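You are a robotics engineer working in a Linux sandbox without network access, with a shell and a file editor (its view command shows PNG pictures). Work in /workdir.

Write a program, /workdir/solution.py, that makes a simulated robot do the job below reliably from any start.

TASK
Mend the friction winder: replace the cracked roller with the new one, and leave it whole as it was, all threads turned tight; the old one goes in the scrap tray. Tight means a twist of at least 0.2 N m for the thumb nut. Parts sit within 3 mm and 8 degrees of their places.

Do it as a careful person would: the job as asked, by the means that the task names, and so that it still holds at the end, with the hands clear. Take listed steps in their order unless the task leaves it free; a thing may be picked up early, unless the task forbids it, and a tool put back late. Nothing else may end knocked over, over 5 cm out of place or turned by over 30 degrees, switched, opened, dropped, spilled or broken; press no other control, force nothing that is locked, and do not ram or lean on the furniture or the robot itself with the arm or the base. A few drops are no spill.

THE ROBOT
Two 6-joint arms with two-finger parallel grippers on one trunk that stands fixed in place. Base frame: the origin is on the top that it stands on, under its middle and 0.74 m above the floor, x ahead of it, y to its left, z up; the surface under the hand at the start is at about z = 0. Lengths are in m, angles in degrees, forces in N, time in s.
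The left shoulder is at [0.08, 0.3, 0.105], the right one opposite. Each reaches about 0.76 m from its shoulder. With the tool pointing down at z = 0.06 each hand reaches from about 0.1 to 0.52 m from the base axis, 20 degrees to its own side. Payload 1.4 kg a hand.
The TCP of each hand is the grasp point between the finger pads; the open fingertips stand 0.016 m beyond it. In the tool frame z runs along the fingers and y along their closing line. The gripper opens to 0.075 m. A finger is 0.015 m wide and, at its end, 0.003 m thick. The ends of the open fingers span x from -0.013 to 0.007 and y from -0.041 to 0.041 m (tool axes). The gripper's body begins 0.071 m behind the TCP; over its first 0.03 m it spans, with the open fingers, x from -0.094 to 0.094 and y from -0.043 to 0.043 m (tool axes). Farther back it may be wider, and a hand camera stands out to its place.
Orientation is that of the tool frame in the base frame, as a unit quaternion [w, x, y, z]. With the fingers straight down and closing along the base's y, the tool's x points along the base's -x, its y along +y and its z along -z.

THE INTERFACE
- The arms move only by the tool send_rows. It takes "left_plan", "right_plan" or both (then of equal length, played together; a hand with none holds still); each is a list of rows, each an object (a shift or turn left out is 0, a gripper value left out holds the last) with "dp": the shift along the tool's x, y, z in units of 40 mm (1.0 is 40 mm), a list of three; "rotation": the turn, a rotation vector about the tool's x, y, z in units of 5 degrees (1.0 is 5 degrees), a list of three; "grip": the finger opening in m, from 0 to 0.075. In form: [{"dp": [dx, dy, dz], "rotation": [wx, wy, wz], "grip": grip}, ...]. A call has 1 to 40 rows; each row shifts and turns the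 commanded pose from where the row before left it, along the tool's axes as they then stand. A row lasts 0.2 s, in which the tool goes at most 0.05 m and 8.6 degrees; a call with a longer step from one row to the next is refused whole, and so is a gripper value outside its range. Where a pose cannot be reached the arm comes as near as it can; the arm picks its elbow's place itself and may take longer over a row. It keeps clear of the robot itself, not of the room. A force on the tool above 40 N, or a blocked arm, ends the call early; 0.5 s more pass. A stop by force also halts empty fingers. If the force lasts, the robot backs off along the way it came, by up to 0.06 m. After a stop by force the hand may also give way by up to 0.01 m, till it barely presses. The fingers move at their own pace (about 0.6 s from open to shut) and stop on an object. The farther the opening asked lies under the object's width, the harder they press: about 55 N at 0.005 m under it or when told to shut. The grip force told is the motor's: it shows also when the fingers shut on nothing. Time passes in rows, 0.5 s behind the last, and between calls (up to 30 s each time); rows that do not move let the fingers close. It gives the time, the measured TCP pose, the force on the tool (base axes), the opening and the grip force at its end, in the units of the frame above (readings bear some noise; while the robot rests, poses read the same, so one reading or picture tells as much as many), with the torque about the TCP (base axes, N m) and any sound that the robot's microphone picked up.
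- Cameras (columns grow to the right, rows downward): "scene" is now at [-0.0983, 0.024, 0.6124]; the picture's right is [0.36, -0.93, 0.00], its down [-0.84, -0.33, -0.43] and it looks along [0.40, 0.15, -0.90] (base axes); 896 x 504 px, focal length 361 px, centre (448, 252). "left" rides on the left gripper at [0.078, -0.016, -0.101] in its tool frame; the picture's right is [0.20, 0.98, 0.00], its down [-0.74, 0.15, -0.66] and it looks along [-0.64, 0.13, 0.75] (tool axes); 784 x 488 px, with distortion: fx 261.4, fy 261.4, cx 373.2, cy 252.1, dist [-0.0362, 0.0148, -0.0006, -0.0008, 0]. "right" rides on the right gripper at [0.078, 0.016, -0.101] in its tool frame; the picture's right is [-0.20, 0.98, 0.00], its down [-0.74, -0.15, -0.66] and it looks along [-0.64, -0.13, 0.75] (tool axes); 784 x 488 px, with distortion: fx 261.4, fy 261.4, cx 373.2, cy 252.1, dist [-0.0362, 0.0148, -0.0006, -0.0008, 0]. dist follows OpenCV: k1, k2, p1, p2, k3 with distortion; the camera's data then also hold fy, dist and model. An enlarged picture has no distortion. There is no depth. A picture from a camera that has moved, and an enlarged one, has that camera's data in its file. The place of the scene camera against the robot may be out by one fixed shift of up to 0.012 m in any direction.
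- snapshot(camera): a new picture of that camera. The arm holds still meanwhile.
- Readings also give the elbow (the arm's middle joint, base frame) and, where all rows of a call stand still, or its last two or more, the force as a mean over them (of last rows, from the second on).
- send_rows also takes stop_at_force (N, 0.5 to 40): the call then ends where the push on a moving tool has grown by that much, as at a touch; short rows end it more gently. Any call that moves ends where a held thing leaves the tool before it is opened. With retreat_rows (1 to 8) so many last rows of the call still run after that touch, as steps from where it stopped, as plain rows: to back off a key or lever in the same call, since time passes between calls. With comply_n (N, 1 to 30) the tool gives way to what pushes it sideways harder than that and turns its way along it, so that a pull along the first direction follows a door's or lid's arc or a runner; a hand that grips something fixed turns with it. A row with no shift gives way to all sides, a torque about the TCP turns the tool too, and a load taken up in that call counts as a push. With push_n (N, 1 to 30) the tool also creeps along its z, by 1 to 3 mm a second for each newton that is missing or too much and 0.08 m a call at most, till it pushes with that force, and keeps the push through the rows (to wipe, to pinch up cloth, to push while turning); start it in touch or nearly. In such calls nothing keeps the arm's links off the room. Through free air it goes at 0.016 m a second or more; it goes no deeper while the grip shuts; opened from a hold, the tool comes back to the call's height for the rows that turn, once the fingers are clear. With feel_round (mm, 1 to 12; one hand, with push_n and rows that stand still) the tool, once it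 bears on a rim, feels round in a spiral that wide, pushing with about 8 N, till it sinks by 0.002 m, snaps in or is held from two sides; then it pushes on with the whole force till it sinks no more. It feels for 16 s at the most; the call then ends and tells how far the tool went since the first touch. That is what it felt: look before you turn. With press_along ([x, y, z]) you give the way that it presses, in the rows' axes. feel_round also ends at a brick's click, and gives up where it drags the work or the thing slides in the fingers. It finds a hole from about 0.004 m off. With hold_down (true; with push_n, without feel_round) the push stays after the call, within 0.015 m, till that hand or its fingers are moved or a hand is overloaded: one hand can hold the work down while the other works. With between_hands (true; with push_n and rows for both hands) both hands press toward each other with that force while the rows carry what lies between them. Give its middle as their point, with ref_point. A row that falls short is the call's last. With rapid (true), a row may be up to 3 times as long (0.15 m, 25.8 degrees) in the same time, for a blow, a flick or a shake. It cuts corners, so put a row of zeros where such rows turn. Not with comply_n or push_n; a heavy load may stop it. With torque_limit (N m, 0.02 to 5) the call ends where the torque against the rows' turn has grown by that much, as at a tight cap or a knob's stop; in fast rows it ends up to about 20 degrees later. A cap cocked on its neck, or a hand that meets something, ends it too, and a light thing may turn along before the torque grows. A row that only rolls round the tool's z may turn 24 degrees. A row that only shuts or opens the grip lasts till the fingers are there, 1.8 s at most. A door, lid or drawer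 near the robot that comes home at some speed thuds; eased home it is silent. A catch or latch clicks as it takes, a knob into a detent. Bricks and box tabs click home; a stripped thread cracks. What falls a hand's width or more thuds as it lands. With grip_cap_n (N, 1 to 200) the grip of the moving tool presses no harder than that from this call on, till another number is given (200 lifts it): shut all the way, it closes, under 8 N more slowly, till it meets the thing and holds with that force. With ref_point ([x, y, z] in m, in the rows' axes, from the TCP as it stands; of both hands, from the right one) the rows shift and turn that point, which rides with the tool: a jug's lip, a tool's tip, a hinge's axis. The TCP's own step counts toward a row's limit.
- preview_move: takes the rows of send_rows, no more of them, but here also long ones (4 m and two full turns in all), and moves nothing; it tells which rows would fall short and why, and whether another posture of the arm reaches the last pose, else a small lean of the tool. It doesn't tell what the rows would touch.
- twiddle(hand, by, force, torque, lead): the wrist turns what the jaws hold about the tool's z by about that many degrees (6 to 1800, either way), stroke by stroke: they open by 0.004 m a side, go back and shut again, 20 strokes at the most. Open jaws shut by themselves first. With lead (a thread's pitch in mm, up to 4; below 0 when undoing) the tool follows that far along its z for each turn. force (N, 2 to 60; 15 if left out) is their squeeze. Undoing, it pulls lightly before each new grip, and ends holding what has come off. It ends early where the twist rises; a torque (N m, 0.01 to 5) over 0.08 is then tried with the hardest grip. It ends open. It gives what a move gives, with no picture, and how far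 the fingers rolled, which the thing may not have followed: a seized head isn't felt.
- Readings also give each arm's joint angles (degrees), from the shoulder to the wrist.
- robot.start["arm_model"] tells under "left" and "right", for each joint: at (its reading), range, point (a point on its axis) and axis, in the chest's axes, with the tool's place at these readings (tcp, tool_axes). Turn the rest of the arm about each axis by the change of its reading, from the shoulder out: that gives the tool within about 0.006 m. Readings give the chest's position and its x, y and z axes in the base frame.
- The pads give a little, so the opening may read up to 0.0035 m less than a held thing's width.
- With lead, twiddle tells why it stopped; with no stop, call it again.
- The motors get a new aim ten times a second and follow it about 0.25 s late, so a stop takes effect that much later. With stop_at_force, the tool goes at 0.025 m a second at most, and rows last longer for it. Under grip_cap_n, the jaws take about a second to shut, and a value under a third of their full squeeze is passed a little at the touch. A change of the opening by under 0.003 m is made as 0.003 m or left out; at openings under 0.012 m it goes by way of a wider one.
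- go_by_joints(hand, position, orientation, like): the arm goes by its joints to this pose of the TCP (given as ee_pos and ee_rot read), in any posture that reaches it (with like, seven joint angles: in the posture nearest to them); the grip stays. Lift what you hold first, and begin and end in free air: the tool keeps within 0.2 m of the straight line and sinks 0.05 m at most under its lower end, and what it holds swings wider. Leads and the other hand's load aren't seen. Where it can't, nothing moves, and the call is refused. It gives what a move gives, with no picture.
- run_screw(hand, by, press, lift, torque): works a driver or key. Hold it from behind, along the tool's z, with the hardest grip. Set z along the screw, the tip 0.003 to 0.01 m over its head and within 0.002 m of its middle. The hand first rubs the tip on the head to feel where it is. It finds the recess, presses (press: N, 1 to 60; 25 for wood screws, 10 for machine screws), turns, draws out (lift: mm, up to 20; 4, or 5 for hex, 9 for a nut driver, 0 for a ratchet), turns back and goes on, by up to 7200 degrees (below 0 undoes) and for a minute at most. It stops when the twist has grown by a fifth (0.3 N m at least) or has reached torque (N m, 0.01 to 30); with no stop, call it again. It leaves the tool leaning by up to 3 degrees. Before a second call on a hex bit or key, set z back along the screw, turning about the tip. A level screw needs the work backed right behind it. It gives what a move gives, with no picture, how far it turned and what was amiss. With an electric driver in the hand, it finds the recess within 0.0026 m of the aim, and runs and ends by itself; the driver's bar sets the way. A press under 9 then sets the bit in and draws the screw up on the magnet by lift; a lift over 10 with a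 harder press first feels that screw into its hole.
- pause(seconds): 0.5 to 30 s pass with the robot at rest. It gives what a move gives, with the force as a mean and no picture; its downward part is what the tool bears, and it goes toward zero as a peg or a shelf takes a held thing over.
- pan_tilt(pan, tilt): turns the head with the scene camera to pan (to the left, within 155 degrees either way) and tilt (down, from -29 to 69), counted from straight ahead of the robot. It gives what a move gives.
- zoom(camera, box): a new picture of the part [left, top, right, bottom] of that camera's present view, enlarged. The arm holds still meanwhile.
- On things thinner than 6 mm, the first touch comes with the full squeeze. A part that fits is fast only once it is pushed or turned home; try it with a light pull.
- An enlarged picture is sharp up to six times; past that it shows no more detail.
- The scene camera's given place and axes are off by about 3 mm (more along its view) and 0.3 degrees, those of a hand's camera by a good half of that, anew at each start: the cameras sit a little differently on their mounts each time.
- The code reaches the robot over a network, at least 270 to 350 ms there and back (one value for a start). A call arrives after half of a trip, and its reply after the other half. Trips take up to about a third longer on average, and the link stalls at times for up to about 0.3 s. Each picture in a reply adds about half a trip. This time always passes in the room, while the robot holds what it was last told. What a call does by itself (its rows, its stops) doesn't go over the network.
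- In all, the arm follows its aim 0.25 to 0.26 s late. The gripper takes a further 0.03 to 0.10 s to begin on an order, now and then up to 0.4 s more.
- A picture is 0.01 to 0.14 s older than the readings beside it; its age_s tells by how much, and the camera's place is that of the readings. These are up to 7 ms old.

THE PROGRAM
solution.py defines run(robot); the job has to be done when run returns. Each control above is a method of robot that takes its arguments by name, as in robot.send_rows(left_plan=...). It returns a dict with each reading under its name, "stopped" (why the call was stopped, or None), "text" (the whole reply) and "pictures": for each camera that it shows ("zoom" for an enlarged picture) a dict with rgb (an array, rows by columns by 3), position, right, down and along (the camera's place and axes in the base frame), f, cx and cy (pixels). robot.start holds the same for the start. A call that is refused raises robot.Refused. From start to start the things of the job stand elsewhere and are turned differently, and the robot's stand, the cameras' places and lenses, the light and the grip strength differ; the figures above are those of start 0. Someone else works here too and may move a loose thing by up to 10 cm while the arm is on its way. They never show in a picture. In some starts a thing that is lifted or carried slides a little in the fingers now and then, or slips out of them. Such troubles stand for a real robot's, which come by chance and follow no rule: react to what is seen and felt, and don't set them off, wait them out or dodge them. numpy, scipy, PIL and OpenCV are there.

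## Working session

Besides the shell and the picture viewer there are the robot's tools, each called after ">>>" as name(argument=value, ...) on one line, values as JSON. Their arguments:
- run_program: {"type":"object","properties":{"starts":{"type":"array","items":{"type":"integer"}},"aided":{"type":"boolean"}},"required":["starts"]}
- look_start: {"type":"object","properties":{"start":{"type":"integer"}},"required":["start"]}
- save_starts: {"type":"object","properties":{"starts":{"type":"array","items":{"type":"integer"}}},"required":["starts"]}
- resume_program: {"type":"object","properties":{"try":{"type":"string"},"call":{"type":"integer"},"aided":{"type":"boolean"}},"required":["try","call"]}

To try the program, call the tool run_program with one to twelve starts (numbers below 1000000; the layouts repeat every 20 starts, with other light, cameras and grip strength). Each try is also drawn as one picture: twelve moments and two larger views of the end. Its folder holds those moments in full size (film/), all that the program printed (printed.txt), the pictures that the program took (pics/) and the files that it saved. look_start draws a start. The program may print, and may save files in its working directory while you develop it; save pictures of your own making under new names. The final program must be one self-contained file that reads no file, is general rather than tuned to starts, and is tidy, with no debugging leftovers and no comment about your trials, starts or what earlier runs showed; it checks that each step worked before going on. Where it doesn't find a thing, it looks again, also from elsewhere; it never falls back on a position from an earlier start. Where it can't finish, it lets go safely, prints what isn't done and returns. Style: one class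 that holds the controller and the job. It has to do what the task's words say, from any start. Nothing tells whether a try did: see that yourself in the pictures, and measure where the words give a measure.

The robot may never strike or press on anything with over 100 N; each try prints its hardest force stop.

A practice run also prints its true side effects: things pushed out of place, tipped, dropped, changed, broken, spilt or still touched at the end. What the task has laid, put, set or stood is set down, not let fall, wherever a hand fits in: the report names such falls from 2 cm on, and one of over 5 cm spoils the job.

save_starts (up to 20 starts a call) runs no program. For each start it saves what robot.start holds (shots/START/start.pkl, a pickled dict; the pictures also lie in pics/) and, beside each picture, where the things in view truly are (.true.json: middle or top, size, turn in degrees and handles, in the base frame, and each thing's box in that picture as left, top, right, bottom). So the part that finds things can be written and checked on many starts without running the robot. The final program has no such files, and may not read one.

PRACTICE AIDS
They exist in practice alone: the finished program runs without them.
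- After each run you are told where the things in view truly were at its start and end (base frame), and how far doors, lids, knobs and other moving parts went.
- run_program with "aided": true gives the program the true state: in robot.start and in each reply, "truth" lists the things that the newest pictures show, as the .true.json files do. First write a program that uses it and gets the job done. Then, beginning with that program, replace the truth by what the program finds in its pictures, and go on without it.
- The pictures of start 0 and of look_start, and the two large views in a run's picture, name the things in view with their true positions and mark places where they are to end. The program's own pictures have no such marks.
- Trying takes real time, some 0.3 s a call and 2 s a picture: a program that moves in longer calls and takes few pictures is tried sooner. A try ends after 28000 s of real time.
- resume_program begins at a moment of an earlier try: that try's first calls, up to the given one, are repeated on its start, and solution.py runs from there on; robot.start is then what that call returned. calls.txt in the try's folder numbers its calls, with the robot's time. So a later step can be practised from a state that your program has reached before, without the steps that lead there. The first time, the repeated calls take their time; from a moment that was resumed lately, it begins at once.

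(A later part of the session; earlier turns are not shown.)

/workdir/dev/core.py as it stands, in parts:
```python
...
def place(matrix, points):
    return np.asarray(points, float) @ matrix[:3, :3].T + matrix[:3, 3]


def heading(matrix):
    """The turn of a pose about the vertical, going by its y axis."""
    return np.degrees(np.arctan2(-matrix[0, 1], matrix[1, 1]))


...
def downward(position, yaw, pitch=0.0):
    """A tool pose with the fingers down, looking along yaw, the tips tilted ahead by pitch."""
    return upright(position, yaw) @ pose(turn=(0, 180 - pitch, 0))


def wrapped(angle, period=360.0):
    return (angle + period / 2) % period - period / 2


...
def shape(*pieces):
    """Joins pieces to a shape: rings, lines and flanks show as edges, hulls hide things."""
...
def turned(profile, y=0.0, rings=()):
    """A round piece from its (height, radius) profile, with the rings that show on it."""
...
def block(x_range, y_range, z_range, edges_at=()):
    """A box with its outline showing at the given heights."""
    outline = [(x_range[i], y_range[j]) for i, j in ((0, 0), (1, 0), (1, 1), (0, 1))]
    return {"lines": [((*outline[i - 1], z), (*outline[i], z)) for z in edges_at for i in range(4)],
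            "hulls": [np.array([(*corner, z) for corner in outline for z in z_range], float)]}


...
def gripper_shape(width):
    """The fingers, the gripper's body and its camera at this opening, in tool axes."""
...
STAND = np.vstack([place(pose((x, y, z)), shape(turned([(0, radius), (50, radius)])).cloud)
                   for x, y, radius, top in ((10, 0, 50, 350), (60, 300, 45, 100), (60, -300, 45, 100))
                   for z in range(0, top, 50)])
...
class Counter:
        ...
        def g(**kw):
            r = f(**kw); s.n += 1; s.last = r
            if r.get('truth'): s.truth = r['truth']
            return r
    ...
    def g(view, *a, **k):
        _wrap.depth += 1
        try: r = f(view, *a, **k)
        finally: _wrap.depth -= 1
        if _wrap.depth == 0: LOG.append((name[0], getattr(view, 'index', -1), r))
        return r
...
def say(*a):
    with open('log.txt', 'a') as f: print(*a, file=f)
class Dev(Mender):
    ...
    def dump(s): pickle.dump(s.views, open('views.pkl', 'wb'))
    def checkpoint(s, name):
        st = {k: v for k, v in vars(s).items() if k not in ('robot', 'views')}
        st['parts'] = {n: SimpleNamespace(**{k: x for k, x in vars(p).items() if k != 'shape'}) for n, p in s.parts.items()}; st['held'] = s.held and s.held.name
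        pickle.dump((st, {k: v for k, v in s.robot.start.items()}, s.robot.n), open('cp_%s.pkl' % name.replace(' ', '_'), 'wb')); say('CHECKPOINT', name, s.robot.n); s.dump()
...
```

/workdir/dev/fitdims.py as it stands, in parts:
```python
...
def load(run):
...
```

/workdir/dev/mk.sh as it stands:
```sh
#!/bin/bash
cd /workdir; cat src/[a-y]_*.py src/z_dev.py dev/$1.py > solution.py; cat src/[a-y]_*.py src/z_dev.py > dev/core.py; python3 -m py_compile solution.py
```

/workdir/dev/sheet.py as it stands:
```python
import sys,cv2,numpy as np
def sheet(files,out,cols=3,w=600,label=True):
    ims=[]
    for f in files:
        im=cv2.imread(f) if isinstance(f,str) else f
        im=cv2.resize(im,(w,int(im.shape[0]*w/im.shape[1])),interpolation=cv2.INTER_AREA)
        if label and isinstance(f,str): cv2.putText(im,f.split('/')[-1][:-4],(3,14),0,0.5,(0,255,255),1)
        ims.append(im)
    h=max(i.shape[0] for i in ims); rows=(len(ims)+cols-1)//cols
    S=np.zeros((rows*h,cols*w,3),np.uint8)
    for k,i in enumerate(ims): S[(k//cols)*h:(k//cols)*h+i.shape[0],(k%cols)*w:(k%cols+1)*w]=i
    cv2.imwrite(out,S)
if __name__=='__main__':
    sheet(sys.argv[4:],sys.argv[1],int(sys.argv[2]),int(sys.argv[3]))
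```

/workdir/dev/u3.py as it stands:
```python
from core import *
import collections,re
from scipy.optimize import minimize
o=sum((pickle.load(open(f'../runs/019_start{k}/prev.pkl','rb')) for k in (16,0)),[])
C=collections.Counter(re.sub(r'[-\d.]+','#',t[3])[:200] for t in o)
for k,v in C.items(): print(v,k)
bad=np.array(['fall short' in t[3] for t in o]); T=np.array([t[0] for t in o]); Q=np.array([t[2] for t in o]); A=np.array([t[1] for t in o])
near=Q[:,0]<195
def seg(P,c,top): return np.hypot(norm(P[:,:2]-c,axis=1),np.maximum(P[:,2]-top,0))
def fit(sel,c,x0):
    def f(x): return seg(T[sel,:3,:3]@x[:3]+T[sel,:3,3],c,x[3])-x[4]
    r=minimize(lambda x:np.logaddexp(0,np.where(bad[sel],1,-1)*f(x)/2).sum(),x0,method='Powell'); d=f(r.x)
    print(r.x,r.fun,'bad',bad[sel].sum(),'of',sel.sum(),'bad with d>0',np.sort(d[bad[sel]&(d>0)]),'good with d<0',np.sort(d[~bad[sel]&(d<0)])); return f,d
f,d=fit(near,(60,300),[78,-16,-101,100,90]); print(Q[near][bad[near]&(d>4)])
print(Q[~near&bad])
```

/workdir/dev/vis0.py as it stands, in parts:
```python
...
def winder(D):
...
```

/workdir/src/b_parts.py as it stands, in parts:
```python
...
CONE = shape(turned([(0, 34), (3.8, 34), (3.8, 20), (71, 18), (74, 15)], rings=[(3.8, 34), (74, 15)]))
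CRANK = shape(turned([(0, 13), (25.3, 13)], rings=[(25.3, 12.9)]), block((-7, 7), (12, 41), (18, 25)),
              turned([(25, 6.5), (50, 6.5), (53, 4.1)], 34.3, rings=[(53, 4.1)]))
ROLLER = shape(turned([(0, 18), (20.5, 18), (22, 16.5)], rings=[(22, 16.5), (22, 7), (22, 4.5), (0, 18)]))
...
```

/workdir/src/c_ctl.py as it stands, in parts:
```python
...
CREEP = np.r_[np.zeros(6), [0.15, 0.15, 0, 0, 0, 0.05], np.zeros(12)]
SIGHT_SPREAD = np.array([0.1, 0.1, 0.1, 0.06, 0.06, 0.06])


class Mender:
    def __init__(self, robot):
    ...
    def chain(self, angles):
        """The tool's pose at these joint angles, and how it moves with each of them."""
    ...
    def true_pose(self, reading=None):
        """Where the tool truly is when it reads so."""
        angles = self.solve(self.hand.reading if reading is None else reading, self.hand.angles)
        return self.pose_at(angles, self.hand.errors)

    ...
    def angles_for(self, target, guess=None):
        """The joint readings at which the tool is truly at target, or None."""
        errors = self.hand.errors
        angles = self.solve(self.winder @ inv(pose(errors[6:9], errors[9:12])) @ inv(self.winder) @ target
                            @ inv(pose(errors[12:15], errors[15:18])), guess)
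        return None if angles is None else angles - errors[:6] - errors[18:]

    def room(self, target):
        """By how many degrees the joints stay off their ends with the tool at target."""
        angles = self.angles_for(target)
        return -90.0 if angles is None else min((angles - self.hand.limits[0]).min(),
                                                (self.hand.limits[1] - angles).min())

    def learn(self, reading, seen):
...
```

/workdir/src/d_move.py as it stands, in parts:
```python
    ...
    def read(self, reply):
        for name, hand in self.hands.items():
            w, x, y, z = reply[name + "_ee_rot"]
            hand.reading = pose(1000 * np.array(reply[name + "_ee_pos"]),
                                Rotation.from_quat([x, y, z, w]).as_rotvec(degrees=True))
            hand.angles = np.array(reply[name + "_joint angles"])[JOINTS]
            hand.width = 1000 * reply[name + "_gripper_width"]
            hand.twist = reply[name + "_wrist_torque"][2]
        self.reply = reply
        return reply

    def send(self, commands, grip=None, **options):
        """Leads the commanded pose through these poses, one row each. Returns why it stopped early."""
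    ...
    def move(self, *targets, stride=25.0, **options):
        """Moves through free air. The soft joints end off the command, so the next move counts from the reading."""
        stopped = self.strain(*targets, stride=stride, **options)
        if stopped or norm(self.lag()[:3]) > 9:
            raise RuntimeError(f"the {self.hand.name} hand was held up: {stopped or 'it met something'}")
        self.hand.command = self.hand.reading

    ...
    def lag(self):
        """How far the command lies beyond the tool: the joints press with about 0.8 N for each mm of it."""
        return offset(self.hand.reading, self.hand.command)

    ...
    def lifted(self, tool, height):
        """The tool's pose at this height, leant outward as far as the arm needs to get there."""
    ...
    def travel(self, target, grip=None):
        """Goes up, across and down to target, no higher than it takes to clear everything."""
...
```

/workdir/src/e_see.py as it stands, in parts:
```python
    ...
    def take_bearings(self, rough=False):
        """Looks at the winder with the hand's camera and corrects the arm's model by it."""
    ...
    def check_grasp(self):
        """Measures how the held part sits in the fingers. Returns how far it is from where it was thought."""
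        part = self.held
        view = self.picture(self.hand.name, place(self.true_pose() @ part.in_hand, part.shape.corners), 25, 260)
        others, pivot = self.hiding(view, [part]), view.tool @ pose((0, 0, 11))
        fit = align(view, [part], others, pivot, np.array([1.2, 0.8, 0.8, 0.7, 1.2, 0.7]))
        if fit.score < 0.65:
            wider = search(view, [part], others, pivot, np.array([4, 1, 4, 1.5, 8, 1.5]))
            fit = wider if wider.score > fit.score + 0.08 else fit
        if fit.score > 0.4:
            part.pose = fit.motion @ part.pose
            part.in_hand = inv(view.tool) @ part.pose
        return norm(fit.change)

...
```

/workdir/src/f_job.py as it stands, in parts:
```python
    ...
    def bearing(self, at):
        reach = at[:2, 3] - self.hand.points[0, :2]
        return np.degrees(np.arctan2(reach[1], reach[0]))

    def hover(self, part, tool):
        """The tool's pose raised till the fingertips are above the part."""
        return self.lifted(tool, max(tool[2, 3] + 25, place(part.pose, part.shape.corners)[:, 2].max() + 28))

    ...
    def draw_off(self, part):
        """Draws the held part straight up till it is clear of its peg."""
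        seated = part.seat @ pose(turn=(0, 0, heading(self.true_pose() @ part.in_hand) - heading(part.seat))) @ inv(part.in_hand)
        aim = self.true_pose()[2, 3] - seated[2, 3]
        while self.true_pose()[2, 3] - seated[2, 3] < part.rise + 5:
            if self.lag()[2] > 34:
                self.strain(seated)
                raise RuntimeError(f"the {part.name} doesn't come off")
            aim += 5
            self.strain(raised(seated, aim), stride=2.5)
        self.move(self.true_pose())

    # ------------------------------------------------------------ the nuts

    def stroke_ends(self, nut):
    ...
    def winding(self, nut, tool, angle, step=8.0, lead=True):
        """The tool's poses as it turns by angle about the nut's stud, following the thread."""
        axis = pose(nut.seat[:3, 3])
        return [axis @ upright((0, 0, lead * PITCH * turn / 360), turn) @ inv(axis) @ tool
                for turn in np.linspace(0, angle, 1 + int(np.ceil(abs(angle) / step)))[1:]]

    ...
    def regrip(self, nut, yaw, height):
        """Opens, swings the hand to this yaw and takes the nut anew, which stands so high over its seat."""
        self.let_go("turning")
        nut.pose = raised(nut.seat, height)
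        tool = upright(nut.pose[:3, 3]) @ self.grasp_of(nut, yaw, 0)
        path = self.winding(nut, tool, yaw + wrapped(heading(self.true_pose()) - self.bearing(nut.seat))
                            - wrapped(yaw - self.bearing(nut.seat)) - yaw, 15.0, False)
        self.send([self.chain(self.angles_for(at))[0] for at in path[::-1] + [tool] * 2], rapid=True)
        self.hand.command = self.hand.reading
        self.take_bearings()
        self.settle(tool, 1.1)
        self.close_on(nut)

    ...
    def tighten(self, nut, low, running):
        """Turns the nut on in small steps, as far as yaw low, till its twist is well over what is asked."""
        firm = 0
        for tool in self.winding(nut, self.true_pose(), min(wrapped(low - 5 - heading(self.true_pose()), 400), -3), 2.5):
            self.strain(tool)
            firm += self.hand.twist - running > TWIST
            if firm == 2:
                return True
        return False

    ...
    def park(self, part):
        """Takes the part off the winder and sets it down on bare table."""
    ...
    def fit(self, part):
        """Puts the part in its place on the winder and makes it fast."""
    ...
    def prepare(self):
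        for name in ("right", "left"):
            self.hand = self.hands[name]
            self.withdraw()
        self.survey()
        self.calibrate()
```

```bash
cd /workdir/dev; cat >> u3.py <<'EOF'
print('-----')
ok=np.array(["robot's body" in t[3] and 'another posture' not in t[3] or 'every row' in t[3] for t in o])
def pts(x): return T[:,:3,:3]@x+T[:,:3,3]
def dd(x):
    P=[pts(x[0:3]),pts(x[3:6]),pts(x[6:9])]
    return np.array([seg(P[i],(60,300),x[12])-x[9+i] for i in range(3)]+[seg(P[i],(x[13],0),400)-x[9+i]-x[14] for i in range(3)])
from scipy.optimize import differential_evolution
B=[(40,110),(-30,10),(-150,-60),(-100,-30),(-20,20),(-150,-40),(-50,30),(-20,20),(-150,0),(40,140),(40,140),(40,140),(30,200),(-20,30),(-30,50)]
loss=lambda x:np.logaddexp(0,np.where(bad,1,-1)*dd(x).min(0)/2)[ok].sum()
r=differential_evolution(loss,B,seed=0,maxiter=400,popsize=12,tol=1e-3); d=dd(r.x); print(r.x,r.fun,np.bincount(d.argmin(0)[bad&ok])); d=d.min(0)
print('bad d>0',np.sort(d[bad&ok&(d>0)]),'good d<0',np.sort(d[~bad&ok&(d<0)])); print(Q[bad&ok&(d>5)])
G=gripper_shape(40).cloud; tree=cKDTree(STAND); g=np.array([tree.query(place(t,G))[0].min() for t in T])
for sel in (near,~near): print(np.percentile(g[sel&bad&ok],[50,80,90,97,100]),np.percentile(g[sel&~bad],[0,3,10,20]))
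EOF
python3 u3.py | sed -n '/-----/,$p'
```

```text
-----
[  97.    -22.89  -79.12  -30.27   15.99 -150.    -20.56   -1.02  -46.84   66.71  129.3   129.93   95.2   -20.    -30.  ] 221.16302114800538 [50  2 96  7 17 28]
bad d>0 [ 1.29  2.24  2.62  2.82  2.96  3.29  3.36  3.73  3.77  3.97  4.13  4.3   5.02  5.59  5.87  6.23  6.66 11.16 11.62 11.76 14.21 14.37 16.56 24.7 ] good d<0 [-26.35 -22.26 -17.63 -16.24 -15.39 -14.27 -12.86 -12.59 -11.68  -8.67  -8.19  -7.22  -6.68  -6.64  -5.11  -3.83  -3.7   -3.16  -2.35  -2.28  -2.08  -1.94  -1.9   -1.71  -1.6   -0.97  -0.67  -0.34  -0.19]
[[129.97 -60.2   58.67 -70.72 -18.49]
 [252.32 -85.61  26.2   54.92  20.79]
 [147.99 -67.04  32.43 100.58  -7.79]
 [140.26 -78.9   88.77 -63.62 -21.63]
 [250.36 -89.44  70.92  36.95 -24.77]
 [212.28 -70.82  23.58 -51.12 -19.59]
 [242.27 -86.66  21.66  34.61  10.23]
 [133.8  -73.43  42.97  64.85   0.71]
 [282.44 -81.77  51.25 -42.84  -5.3 ]
 [163.37  -7.87  22.13  14.01  29.03]
 [105.08 -76.06  96.16  -6.71  -3.11]
 [130.95 -67.46  28.44  74.62   9.43]]
[21.89 37.5  45.4  56.9  71.83] [ 0.7  14.52 32.74 44.92]
[0.64 1.18 1.45 1.73 1.87] [0.15 0.33 0.64 0.84]
```

```bash
cd /workdir/dev; cat > u4.py <<'EOF'
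from core import *
from scipy.optimize import differential_evolution
o=sum((pickle.load(open(f'../runs/019_start{k}/prev.pkl','rb')) for k in (16,0)),[])
o=[t for t in o if "robot's body" in t[3] and 'another posture' not in t[3] or 'every row' in t[3]]
bad=np.array(['fall short' in t[3] for t in o]); T=np.array([t[0] for t in o]); Q=np.array([t[2] for t in o])
G=gripper_shape(40).cloud; P=np.array([place(t,G) for t in T])
r=norm(P[:,:,:2]-(60,300),axis=2)
W=T[:,:3,:3]@np.array([-45,0,-130.])+T[:,:3,3]
own=Q[:,1]>-55
print(own.sum(),bad[own].sum())
def seg(P,c,top): return np.hypot(norm(P[...,:2]-c,axis=-1),np.maximum(P[...,2]-top,0))
def pts(x): return T[:,:3,:3]@x+T[:,:3,3]
def go(dd,B,sel):
    loss=lambda x:np.logaddexp(0,np.where(bad,1,-1)*dd(x).min(0)/2)[sel].sum()
    res=differential_evolution(loss,B,seed=0,maxiter=500,popsize=12,tol=1e-3); d=dd(res.x); print(res.x,res.fun,np.bincount(d.argmin(0)[bad&sel])); d=d.min(0)
    print(' bad d>0',np.sort(d[bad&sel&(d>0)]),'\n good d<0',np.sort(d[~bad&sel&(d<0)])); return d
go(lambda x:np.array([seg(pts(x[:3]),(60,300),x[4])-x[3],seg(pts(x[5:8]),(60,300),x[4])-x[8]]),[(40,110),(-30,10),(-150,-60),(30,160),(-50,200),(-100,30),(-20,20),(-150,-20),(30,160)],own)
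d=go(lambda x:np.array([seg(P,(x[2],300),x[0]).min(1)-x[1]]),[(-50,200),(20,160),(30,100)],own)
sel=~own&(d>0)
X=T[:,:3,3]; i=np.where(sel&(X[:,0]<150))[0]; i=i[np.argsort(X[i,1])]
for k in i[::2]: print(int(bad[k]),X[k].round(),Q[k,3:].round(),'minx %.0f'%P[k,:,0].min(),'pole %.0f'%norm(P[k,:,:2]-(0,0),axis=1).min(), 'lowx %.0f'%P[k,P[k,:,2]<150,0].min(initial=999))
EOF
python3 u4.py | head -90
```

```text
495 110
[101.17 -22.97 -83.61  68.24  96.01 -25.06  -2.13 -44.08 132.07] 50.255193761363174 [38 72]
 bad d>0 [0.27 0.46 0.57 0.59 0.88 1.22 1.45 2.56 3.08 3.47 4.14] 
 good d<0 [-15.28 -13.95  -4.5   -3.6   -2.87  -2.64  -2.63  -2.35  -0.45  -0.13]
[121.69  54.78  71.12] 273.5584632755422 [110]
 bad d>0 [ 0.51  0.61  0.66  1.82  1.84  1.9   2.04  2.19  2.4   3.14  3.57  3.68  4.81  6.31  6.36  6.7  10.02 10.73 11.1  13.35 16.81 27.2 ] 
 good d<0 [-36.75 -29.98 -28.44 -28.19 -26.27 -25.75 -20.77 -19.72 -19.32 -18.91 -18.09 -17.   -16.25 -15.58 -12.98 -11.87 -10.12  -9.29  -6.51  -4.4   -0.03]
1 [ 59. -39.  75.] [101.  34.] minx -99 pole 4 lowx -99
1 [ 83. -34.  48.] [-50. -23.] minx -46 pole 23 lowx -46
1 [ 62. -33.  37.] [79. 24.] minx -85 pole 22 lowx -85
0 [ 60. -30.  26.] [ 80. -21.] minx -3 pole 9 lowx 44
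1 [ 76. -29.  25.] [55.  7.] minx -42 pole 14 lowx -42
1 [ 73. -27.  49.] [79.  6.] minx -44 pole 17 lowx -43
0 [110. -23. 115.] [45. 23.] minx -28 pole 15 lowx 69
1 [ 43. -21.  35.] [-18.   2.] minx -44 pole 1 lowx -44
1 [ 42. -17.  39.] [-88. -25.] minx -82 pole 3 lowx -82
0 [141. -14.  58.] [-57.  -1.] minx 35 pole 53 lowx 35
0 [ 96. -13.  35.] [108.  -6.] minx -1 pole 12 lowx -1
1 [ 52.  -9. 119.] [-37.  31.] minx -22 pole 1 lowx 17
0 [ 98.  -7. 169.] [64. 10.] minx -29 pole 5 lowx 999
0 [112.  -3. 107.] [-52.  17.] minx 22 pole 25 lowx 66
1 [64. -2. 28.] [69. -9.] minx -28 pole 1 lowx -28
1 [97.  2. 33.] [-78. -14.] minx -28 pole 1 lowx -28
0 [135.   4.  21.] [-68.  20.] minx 51 pole 53 lowx 51
0 [149.   5.  65.] [-60.   0.] minx 44 pole 48 lowx 44
1 [88.  5. 85.] [-63.   7.] minx -13 pole 2 lowx 15
1 [86. 11. 32.] [-16.  18.] minx 14 pole 22 lowx 14
1 [75. 12. 93.] [  2. -12.] minx 16 pole 16 lowx 21
1 [36. 13. 56.] [-15.  13.] minx -45 pole 1 lowx -45
0 [120.  14. 113.] [-80.  32.] minx 59 pole 76 lowx 90
0 [135.  15.  46.] [13. 12.] minx 42 pole 71 lowx 42
0 [103.  17. 122.] [44. 24.] minx -35 pole 30 lowx 65
1 [62. 18. 48.] [ -7. -21.] minx -12 pole 1 lowx -12
1 [82. 20. 58.] [-67.   7.] minx -18 pole 1 lowx -18
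1 [100.  20.  51.] [-43.  -5.] minx -5 pole 11 lowx -5
0 [144.  22.  18.] [-26.   4.] minx 72 pole 80 lowx 72
0 [142.  22. 139.] [ 7. -1.] minx 67 pole 86 lowx 114
0 [ 66.  28. 124.] [43.  8.] minx -45 pole 9 lowx 35
1 [ 50.  30. 131.] [100.  15.] minx -84 pole 23 lowx 33
0 [121.  31.  79.] [ 25. -18.] minx 51 pole 75 lowx 83
1 [61. 33. 88.] [98.  3.] minx -50 pole 23 lowx 44
0 [141.  34. 115.] [-12.  22.] minx 78 pole 84 lowx 101
0 [ 55.  37. 117.] [46.  8.] minx -55 pole 5 lowx 21
1 [66. 38. 60.] [-25.   2.] minx -23 pole 4 lowx -23
0 [132.  40. 161.] [-63.  15.] minx 40 pole 55 lowx 110
0 [139.  41. 122.] [14. -4.] minx 57 pole 87 lowx 107
1 [50. 42. 35.] [85. 16.] minx -85 pole 12 lowx -85
1 [87. 43. 41.] [-79. -13.] minx -35 pole 5 lowx -35
0 [112.  45. 126.] [104. -18.] minx 38 pole 58 lowx 91
0 [116.  46. 119.] [13.  4.] minx 33 pole 64 lowx 80
0 [ 92.  46. 143.] [97. -7.] minx -0 pole 16 lowx 78
0 [130.  47. 161.] [36. -1.] minx 28 pole 78 lowx 110
1 [79. 48. 26.] [55. 21.] minx -60 pole 22 lowx -60
0 [ 77.  50. 100.] [-81.  27.] minx 16 pole 37 lowx 44
0 [149.  51. 108.] [27. -9.] minx 62 pole 100 lowx 122
0 [144.  53. 113.] [ 85. -12.] minx 61 pole 76 lowx 129
0 [145.  56.  28.] [31.  3.] minx 37 pole 97 lowx 37
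0 [ 50.  56. 152.] [-61.   9.] minx -47 pole 2 lowx 26
0 [102.  57.  60.] [-58.   3.] minx -2 pole 29 lowx -2
0 [150.  58.  91.] [35. -4.] minx 51 pole 93 lowx 120
0 [ 74.  62. 146.] [-58.   5.] minx -29 pole 13 lowx 44
0 [112.  63. 137.] [-59.  34.] minx 44 pole 88 lowx 83
0 [55. 63. 68.] [101.  14.] minx -77 pole 36 lowx -72
0 [119.  63. 100.] [ 46. -11.] minx 30 pole 74 lowx 99
0 [100.  64. 108.] [ 2. 27.] minx 31 pole 51 lowx 51
0 [92. 66. 75.] [ 54. -23.] minx 28 pole 62 lowx 70
0 [ 94.  69. 150.] [-63.  22.] minx 11 pole 58 lowx 69
0 [84. 71. 40.] [-52.   8.] minx -15 pole 31 lowx -15
0 [59. 71. 94.] [ 61. -11.] minx -28 pole 40 lowx 39
0 [139.  73.  34.] [20. 13.] minx 28 pole 94 lowx 28
1 [88. 75. 82.] [106.  21.] minx -55 pole 3 lowx -49
1 [59. 76. 73.] [-23.   1.] minx -32 pole 5 lowx -32
0 [ 84.  78. 120.] [29. 30.] minx -35 pole 54 lowx 38
0 [49. 79. 54.] [101. -23.] minx -8 pole 33 lowx 34
1 [58. 80. 72.] [-38. -21.] minx -63 pole 2 lowx -63
0 [ 66.  84. 106.] [71. 17.] minx -71 pole 40 lowx 35
1 [ 97.  85. 106.] [-72. -22.] minx -38 pole 7 lowx -31
0 [ 61.  90. 112.] [98. -8.] minx -28 pole 40 lowx 49
0 [133.  91.  55.] [-103.  -14.] minx 15 pole 34 lowx 15
0 [92. 93. 21.] [ 67. -21.] minx 29 pole 73 lowx 42
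0 [89. 97. 86.] [-15.  19.] minx 21 pole 45 lowx 32
0 [87. 98. 89.] [-40.  31.] minx 13 pole 86 lowx 43
0 [73. 99. 38.] [25. -5.] minx -6 pole 52 lowx 2
1 [130. 100.  24.] [-51. -20.] minx 16 pole 35 lowx 16
0 [146. 100. 153.] [15. 14.] minx 35 pole 116 lowx 122
0 [118. 101. 120.] [107.  13.] minx -10 pole 28 lowx 86
0 [143. 102.  77.] [-50.   8.] minx 54 pole 80 lowx 73
0 [124. 103.  65.] [103.   7.] minx 6 pole 46 lowx 81
0 [ 54. 104. 157.] [16. 28.] minx -21 pole 43 lowx 30
0 [ 80. 105. 114.] [-14.  -6.] minx 5 pole 17 lowx 34
```

```bash
cd /workdir; python3 - <<'EOF'
import re
def sub(f,a,b):
    s=open(f).read(); assert s.count(a)==1,(f,a,s.count(a)); open(f,'w').write(s.replace(a,b))
sub('src/b_parts.py','''CRANK = shape(turned([(0, 13), (25.3, 13)], rings=[(25.3, 12.9)]), block((-7, 7), (12, 41), (18, 25)),
              turned([(25, 6.5), (50, 6.5), (53, 4.1)], 34.3, rings=[(53, 4.1)]))''',
'''CRANK = shape(turned([(0, 13), (25, 13)], rings=[(25, 12.9)]), block((-6.8, 6.8), (11, 40), (18, 24.6), [24.6]),
              turned([(24.6, 6.9), (50, 6.9), (53, 4)], 34, rings=[(50, 6.9), (53, 4)]))''')
sub('src/c_ctl.py','''        """By how many degrees the joints stay off their ends with the tool at target."""
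        angles = self.angles_for(target)
        return -90.0 if angles is None else min((angles - self.hand.limits[0]).min(),
                                                (self.hand.limits[1] - angles).min())
''','''        """How far, with the tool at target, the joints stay off their ends and the hand off the arm's foot."""
        angles = self.angles_for(target)
        if angles is None:
            return -90.0
        balls = place(self.chain(angles)[0], HAND_BALLS) - (*self.hand.points[0, :2], FOOT_HEIGHT)
        balls[:, 2] = balls[:, 2].clip(0)
        return min(*(angles - self.hand.limits[0]), *(self.hand.limits[1] - angles), *(norm(balls, axis=1) - BALL_RADII))
''')
sub('src/c_ctl.py','''SIGHT_SPREAD = np.array([0.1, 0.1, 0.1, 0.06, 0.06, 0.06])
''','''SIGHT_SPREAD = np.array([0.1, 0.1, 0.1, 0.06, 0.06, 0.06])
# The robot steers these two balls round the hand away from the axis of the arm's foot.
HAND_BALLS, BALL_RADII, FOOT_HEIGHT = [(101, -23, -84), (-25, -2, -44)], (72, 136), 96
''')
sub('src/d_move.py','''norm(self.lag()[:3]) > 9''','''norm(self.lag()[:3]) > 15''')
sub('src/d_move.py','''            hand.twist = reply[name + "_wrist_torque"][2]
''','''            hand.push, hand.twist = reply[name + "_ft_force"][2], reply[name + "_wrist_torque"][2]
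''')
sub('src/e_see.py','''        if fit.score < 0.65:
            wider''','''        if fit.score < 0.75:
            wider''')
sub('src/f_job.py','''        path = self.winding(nut, tool, yaw + wrapped(heading(self.true_pose()) - self.bearing(nut.seat))
                            - wrapped(yaw - self.bearing(nut.seat)) - yaw, 15.0, False)
        self.send([self.chain(self.angles_for(at))[0] for at in path[::-1] + [tool] * 2], rapid=True)
''','''        path = self.winding(nut, tool, self.yaw() - yaw, 15.0, False)
        self.send([self.chain(self.angles_for(at))[0] for at in path[::-1] + [tool] * 2], rapid=True)
''')
sub('src/f_job.py','''    def hover(self, part, tool):''','''    def yaw(self):
        """The tool's heading, within half a turn of the arm's."""
        tool = self.true_pose()
        return self.bearing(tool) + wrapped(heading(tool) - self.bearing(tool))

    def hover(self, part, tool):''')
sub('src/f_job.py','''min(wrapped(low - 5 - heading(self.true_pose()), 400), -3)''','''min(low - 5 - self.yaw(), -3)''')
sub('src/f_job.py','''        self.move(self.true_pose())

''','''        self.move(self.true_pose())
        self.take_bearings()

''')
EOF
cat > dev/y3.py <<'EOF'
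def run(robot):
    m=Dev(robot)
    try: body(m)
    except Exception: say(traceback.format_exc()); print(traceback.format_exc()[-300:])
    finally: m.dump()
def body(m):
    m.prepare(); m.checkpoint('cal')
    for n in ('cone','crank','crank-end nut','cone-end nut','bar'):
        m.park(m.parts[n]); m.checkpoint('off '+n)
    m.travel(m.lifted(downward(m.winder[:3,3],m.bearing(m.winder)),130)); m.take_bearings()
    for d in ((0,-45,10),(10,10,-60),(-10,-60,50)):
        m.travel(m.lifted(downward(m.winder[:3,3]+(d[0],d[1],0),m.bearing(m.winder)+d[2]),100)); m.take_bearings()
    m.checkpoint('open')
EOF
dev/mk.sh y3
```

```text
(no output)
```

>>> run_program(starts=[0,16], aided=true)

```text
start 0: the program ran to its end; ended at 614 s after 330 calls; force stops 0; side effects: none; picture: runs/020_start0/film.png
truly, at the start (base frame, m): drive wheel middle [0.27, 0.17, 0.04], turned -90.0 degrees; new roller middle [0.205, 0.355, 0.015], turned -102.0 degrees; bridge bar middle [0.27, 0.14, 0.044], turned -90.0 degrees; thumb nut middle [0.27, 0.242, 0.056], turned -90.0 degrees; thumb nut middle [0.27, 0.038, 0.056], turned -90.0 degrees; winder crank middle [0.27, 0.184, 0.077], turned -90.0 degrees; yarn cone middle [0.27, 0.096, 0.086], turned -90.0 degrees; winder scrap top [0.236, -0.122, 0.004], turned -67.0 degrees; yellow t-shirt middle [0.428, -0.386, 0.032], its own corners (two of the hem, then the upper outer ends) [[0.349, -0.39, 0.001], [0.421, -0.382, 0.001], [0.477, -0.484, 0.001], [0.373, -0.309, 0.001]], the middle of its top edge [0.512, -0.408, 0.005], 20% lying open; leaflet middle [0.53, 0.368, 0.133], turned -90.0 degrees; winder base middle [0.27, 0.14, 0.032], turned -90.0 degrees; spares tray middle [0.205,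 0.355, 0.006], turned -102.0 degrees; scrap tray middle [0.236, -0.122, 0.014], turned -67.0 degrees
truly, at the end (base frame, m): drive wheel middle [0.267, 0.169, 0.04], turned -89.0 degrees; new roller middle [0.205, 0.355, 0.015], turned -102.0 degrees; bridge bar middle [0.402, 0.128, 0.004], turned -74.0 degrees; thumb nut middle [0.286, 0.308, 0.008], turned 14.0 degrees; thumb nut middle [0.307, -0.027, 0.008], turned -16.0 degrees; winder crank middle [0.163, 0.212, 0.022], turned -89.0 degrees; yarn cone middle [0.152, 0.102, 0.037], turned -105.0 degrees; cracked roller middle [0.269, 0.096, 0.025], turned -89.0 degrees; winder scrap top [0.236, -0.122, 0.004], turned -67.0 degrees; winder base middle [0.268, 0.139, 0.032], turned -89.0 degrees; scrap tray middle [0.236, -0.122, 0.014], turned -67.0 degrees; spares tray middle [0.205, 0.355, 0.006], turned -102.0 degrees; yellow t-shirt middle [0.428, -0.386, 0.032], its own corners (two of the hem, then the upper outer ends) [[0.349, -0.39, 0.001], [0.421, -0.382, 0.001], [0.477, -0.484, 0.001], [0.373, -0.309, 0.001]], the middle of its top edge [0.512, -0.408, 0.005], 20% lying open; leaflet middle [0.53, 0.368, 0.133], turned -90.0 degrees

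start 16: the program ran to its end; ended at 617 s after 320 calls; force stops 0; side effects: none; picture: runs/020_start16/film.png
truly, at the start (base frame, m): drive wheel middle [0.22, 0.17, 0.04], turned -90.0 degrees; new roller middle [0.186, 0.366, 0.015], turned -95.0 degrees; bridge bar middle [0.22, 0.14, 0.044], turned -90.0 degrees; thumb nut middle [0.22, 0.242, 0.056], turned -90.0 degrees; thumb nut middle [0.22, 0.038, 0.056], turned -90.0 degrees; winder crank middle [0.22, 0.184, 0.077], turned -90.0 degrees; yarn cone middle [0.22, 0.096, 0.086], turned -90.0 degrees; winder scrap top [0.157, -0.132, 0.004], turned -70.0 degrees; yellow t-shirt middle [0.378, -0.386, 0.032], its own corners (two of the hem, then the upper outer ends) [[0.299, -0.39, 0.001], [0.371, -0.382, 0.001], [0.427, -0.484, 0.001], [0.323, -0.309, 0.001]], the middle of its top edge [0.462, -0.408, 0.005], 20% lying open; leaflet middle [0.48, 0.291, 0.133], turned -107.0 degrees; spares tray middle [0.186, 0.366, 0.006], turned -95.0 degrees; winder base middle [0.22, 0.14, 0.032], turned -90.0 degrees; scrap tray middle [0.157, -0.132, 0.014], turned -70.0 degrees; mini skein middle [0.81, -0.3, 0.037], turned -70.0 degrees
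truly, at the end (base frame, m): drive wheel middle [0.218, 0.168, 0.04], turned -89.0 degrees; new roller middle [0.186, 0.366, 0.015], turned -95.0 degrees; bridge bar middle [0.316, -0.028, 0.004], turned -119.0 degrees; thumb nut middle [0.116, 0.178, 0.008], turned -1.0 degrees; thumb nut middle [0.217, -0.031, 0.008], turned -15.0 degrees; winder crank middle [0.272, 0.332, 0.022], turned -89.0 degrees; yarn cone middle [0.091, 0.101, 0.037], turned -45.0 degrees; cracked roller middle [0.219, 0.095, 0.025], turned -89.0 degrees; winder scrap top [0.157, -0.132, 0.004], turned -70.0 degrees; winder base middle [0.218, 0.138, 0.032], turned -89.0 degrees; scrap tray middle [0.157, -0.132, 0.014], turned -70.0 degrees; spares tray middle [0.186, 0.366, 0.006], turned -95.0 degrees; yellow t-shirt middle [0.378, -0.386, 0.032], its own corners (two of the hem, then the upper outer ends) [[0.299, -0.39, 0.001], [0.371, -0.382, 0.001], [0.427, -0.484, 0.001], [0.323, -0.309, 0.001]], the middle of its top edge [0.462, -0.408, 0.005], 20% lying open; leaflet middle [0.48, 0.291, 0.133], turned -107.0 degrees
```

```bash
cd /workdir; grep -v '^      \.' runs/020_start0/log.txt | cut -c1-170 | sed -n '8,200p' | grep -v 'take_bearings True a\|comes_off'; cat runs/020_start0/printed.txt runs/020_start16/printed.txt
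```

```text
CHECKPOINT cal 14
park cone
 reach_for cone
 draw_off cone
 check_grasp  a v8 0.85 n232 [-0.  -0.   0.4  0.  -0.6 -0. ] est [  0.4 -43.5 106.1] lean 0.4 err [0.4 0.5 0.1] true tilt 0
 check_grasp  a v9 0.85 n232 [-0.  0. -0. -0. -0. -0.] est [-118.7  -41.5   56.3] lean 0.2 err [-0.7 -1.5  0.3] true tilt 0
 set_down cone
  lower
  locate cone True s v10 0.87 n260 [0.2 1.5 0.4 0.1 0.1 0. ] est [-118.4  -38.7   37.4] lean 0.1 err [-0.4 -0.7  0.4] true tilt 0
CHECKPOINT off cone 37
park crank
 reach_for crank
 draw_off crank
 check_grasp  a v13 0.68 n168 [-0.5 -0.3 -0.5  0.5  0.4 -0.1] s v13 0.69 n168 [-0.4 -0.3 -0.5  0.9  0.4 -0.3] est [  3.5  41.4 104. ] lean 0.7 err [-0.2  0.4  0. ] true t
 check_grasp  a v14 0.75 n167 [-0.   0.1 -0.3 -0.2 -0.2  0. ] s v14 0.75 n167 [-0.   0.1 -0.3 -0.2 -0.2  0. ] est [-103.7   72.6   39. ] lean 33.9 err [-0.  -4.2  1. ] tr
 set_down crank
  lower
  locate crank True s v15 0.72 n187 [ 0.8 -0.3 -0.3  0.4 -1.5 -0.1] est [-104.2   69.5   21.4] lean 33.7 err [ 0.5 -5.4 -0.6] true tilt 34
CHECKPOINT off crank 65
park crank-end nut
 unscrew crank-end nut
  reach_for crank-end nut
 draw_off crank-end nut
 check_grasp  a v30 0.53 n60 [-0.9 -0.2 -0.2  0.3  1.  -0. ] s v30 0.45 n69 [ 1.2 -0.6 -2.4  0.2 -2.6 -0. ] est [ -1.5 102.5  70.5] lean 1.0 err [ 0.7 -0.5  0.5] true til
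 check_grasp  a v31 0.55 n60 [ 0.1  0.1  0.2 -0.1  0.7  0. ] s v31 0.55 n60 [ 0.3  0.1 -0.1 -0.3  1.1  0. ] est [ 21.  168.2  27.1] lean 0.9 err [0.1 1.6 0.1] true tilt 1
 set_down crank-end nut
  lower
  locate crank-end nut True s v32 0.57 n78 [ 1.   0.2 -1.7  0.  -0.   0. ] est [ 22.  169.8   6.3] lean 0.1 err [ 1.   1.2 -1.7] true tilt 0
CHECKPOINT off crank-end nut 177
park cone-end nut
 unscrew cone-end nut
  reach_for cone-end nut
 draw_off cone-end nut
 check_grasp  a v47 0.55 n60 [-1.3 -0.   0.2  0.1  1.6 -0. ] s v47 0.56 n59 [-1.2 -0.   0.1  0.1  2.  -0. ] est [ -0.7 -99.7  70.4] lean 1.9 err [ 0.   0.3 -0.6] true til
 check_grasp  a v48 0.55 n59 [-0.1 -0.   0.   0.   0.2  0. ] s v48 0.55 n59 [-0.1 -0.   0.1  0.   0.2  0. ] est [  35.6 -167.9   28.7] lean 0.4 err [-1.5 -0.2 -0.3] true 
 set_down cone-end nut
  lower
  locate cone-end nut True s v49 0.61 n80 [ 0.4 -0.6 -2.  -0.   0.2 -0.1] est [  35.7 -167.7    6. ] lean 0.2 err [-0.4 -1.1 -2. ] true tilt 0
CHECKPOINT off cone-end nut 295
park bar
 reach_for bar
 draw_off bar
 check_grasp  a v52 0.92 n239 [-0.3 -0.2 -0.1 -0.2 -0.2  0.2] est [-0.8 -0.6 74.8] lean 0.7 err [-0.8  0.4 -0.2] true tilt 1
 check_grasp  a v53 0.90 n239 [ 0.  -0.  -0.1 -0.1  0.1 -0. ] est [132.4 -14.7  19.5] lean 0.1 err [0.7 1.6 1.5] true tilt 1
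 set_down bar
  lower
  locate bar True s v54 0.97 n419 [-0.9  1.1  1.8  0.1 -0.1  0.2] est [133.5 -12.8   5.8] lean 0.2 err [-0.2  0.5  1.8] true tilt 0
CHECKPOINT off bar 322
CHECKPOINT open 330
```

View /workdir/runs/020_start0/film.png

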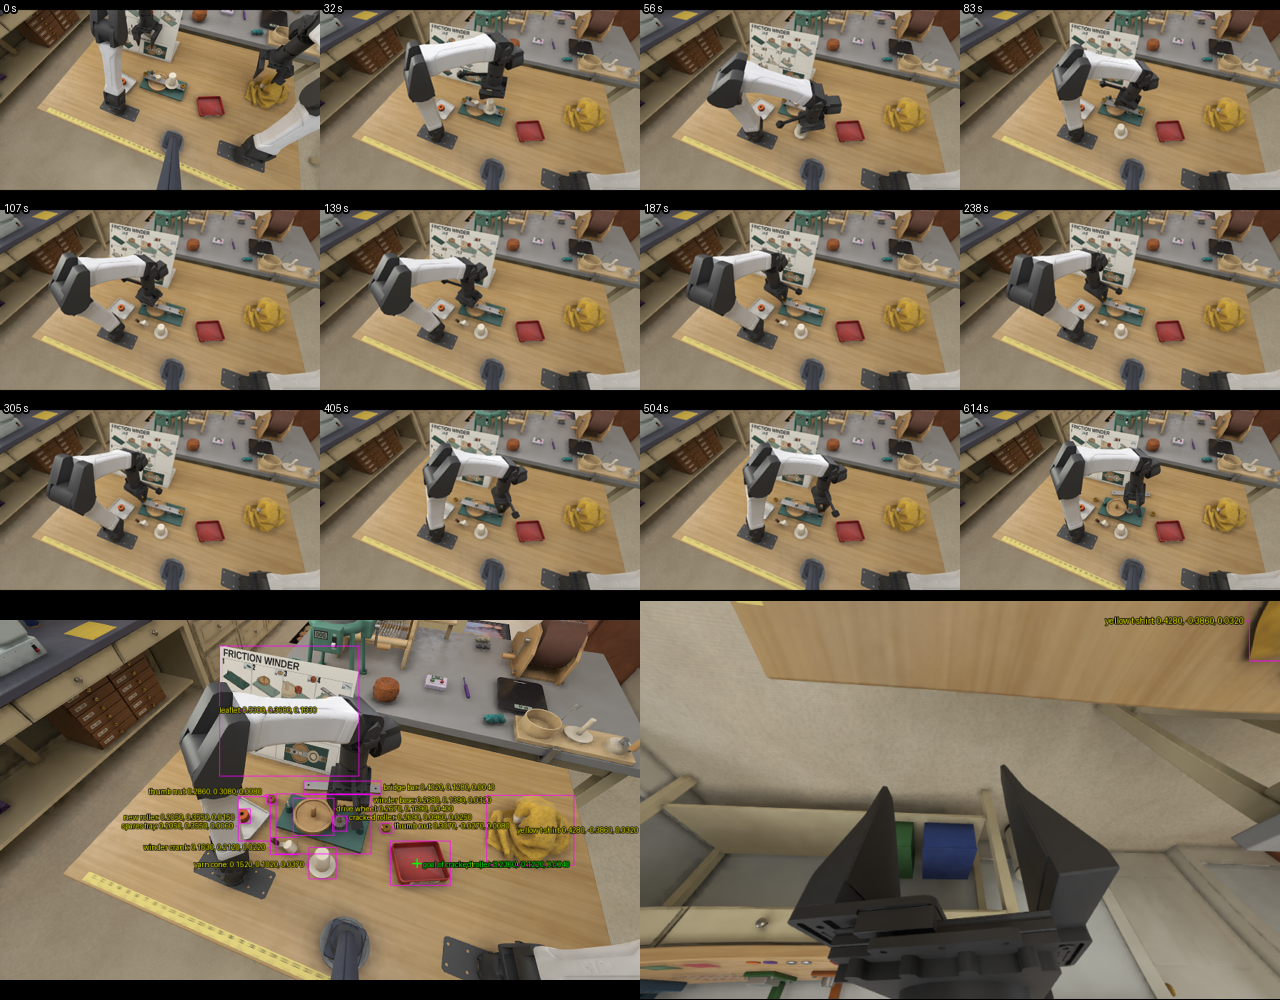

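```bash
cd /workdir/dev; tail -14 ../runs/020_start0/log.txt | cut -c1-150; python3 sheet.py /tmp/s.png 2 780 ../runs/020_start0/v05[5-8].png
```

```text
      . 319 t593 n2 [134.9 -17.3  17.9] y-74.6 l0.2 lag [ 0.8 -0.2  0.  -0.1  0.1 -0.2] Fz -1 Tz -0.03 w29.4 
      . 320 t595 n2 [134.9 -17.3  17.9] y-74.8 l0.2 lag [ 0.8 -0.2  0.  -0.1  0.1 -0.1] Fz -1 Tz -0.05 w44.3 
      . 321 t597 n4 [135.3 -17.2  41.7] y-74.7 l0.4 lag [-0.4 -0.1  1.2  0.  -0.2 -0.1] Fz -1 Tz 0.04 w44.3 
  locate bar True s v54 0.97 n419 [-0.9  1.1  1.8  0.1 -0.1  0.2] est [133.5 -12.8   5.8] lean 0.2 err [-0.2  0.5  1.8] true tilt 0
CHECKPOINT off bar 322
      . 323 t600 n10 [  0.7  -0.1 132. ] y-38.3 l0.5 lag [-0.8  0.1 -2.1 -0.2  0.5 -0.2] Fz 1 Tz -0.03 w44.3 
take_bearings True a v55 0.76 n1138 [-0.3 -1.  -0.3 -0.2 -0.3  0. ] 
      . 325 t603 n5 [  0.4 -44.2 101.1] y-28.2 l0.2 lag [-0.4 -0.8 -1.1 -0.   0.2 -0.3] Fz -4 Tz -0.01 w44.3 
take_bearings True a v56 0.75 n1149 [ 0.  -0.4  0.6 -0.1  0.  -0.2] 
      . 327 t608 n14 [ 8.7  8.1 98.8] y-98.6 l0.3 lag [ 1.2  2.   1.2 -0.  -0.3  0.1] Fz 2 Tz 0.04 w44.3 
take_bearings True a v57 0.83 n943 [ 0.8  0.6 -0.   0.  -0.2  0.1] 
      . 329 t613 n21 [-11.3 -58.8  99.8] y11.0 l0.3 lag [ 1.3 -1.2  0.2 -0.   0.3  0.5] Fz -1 Tz -0.06 w44.3 
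take_bearings True a v58 0.73 n1102 [-0.5 -0.4  0.2 -0.1 -0.2 -0.4] 
CHECKPOINT open 330
```

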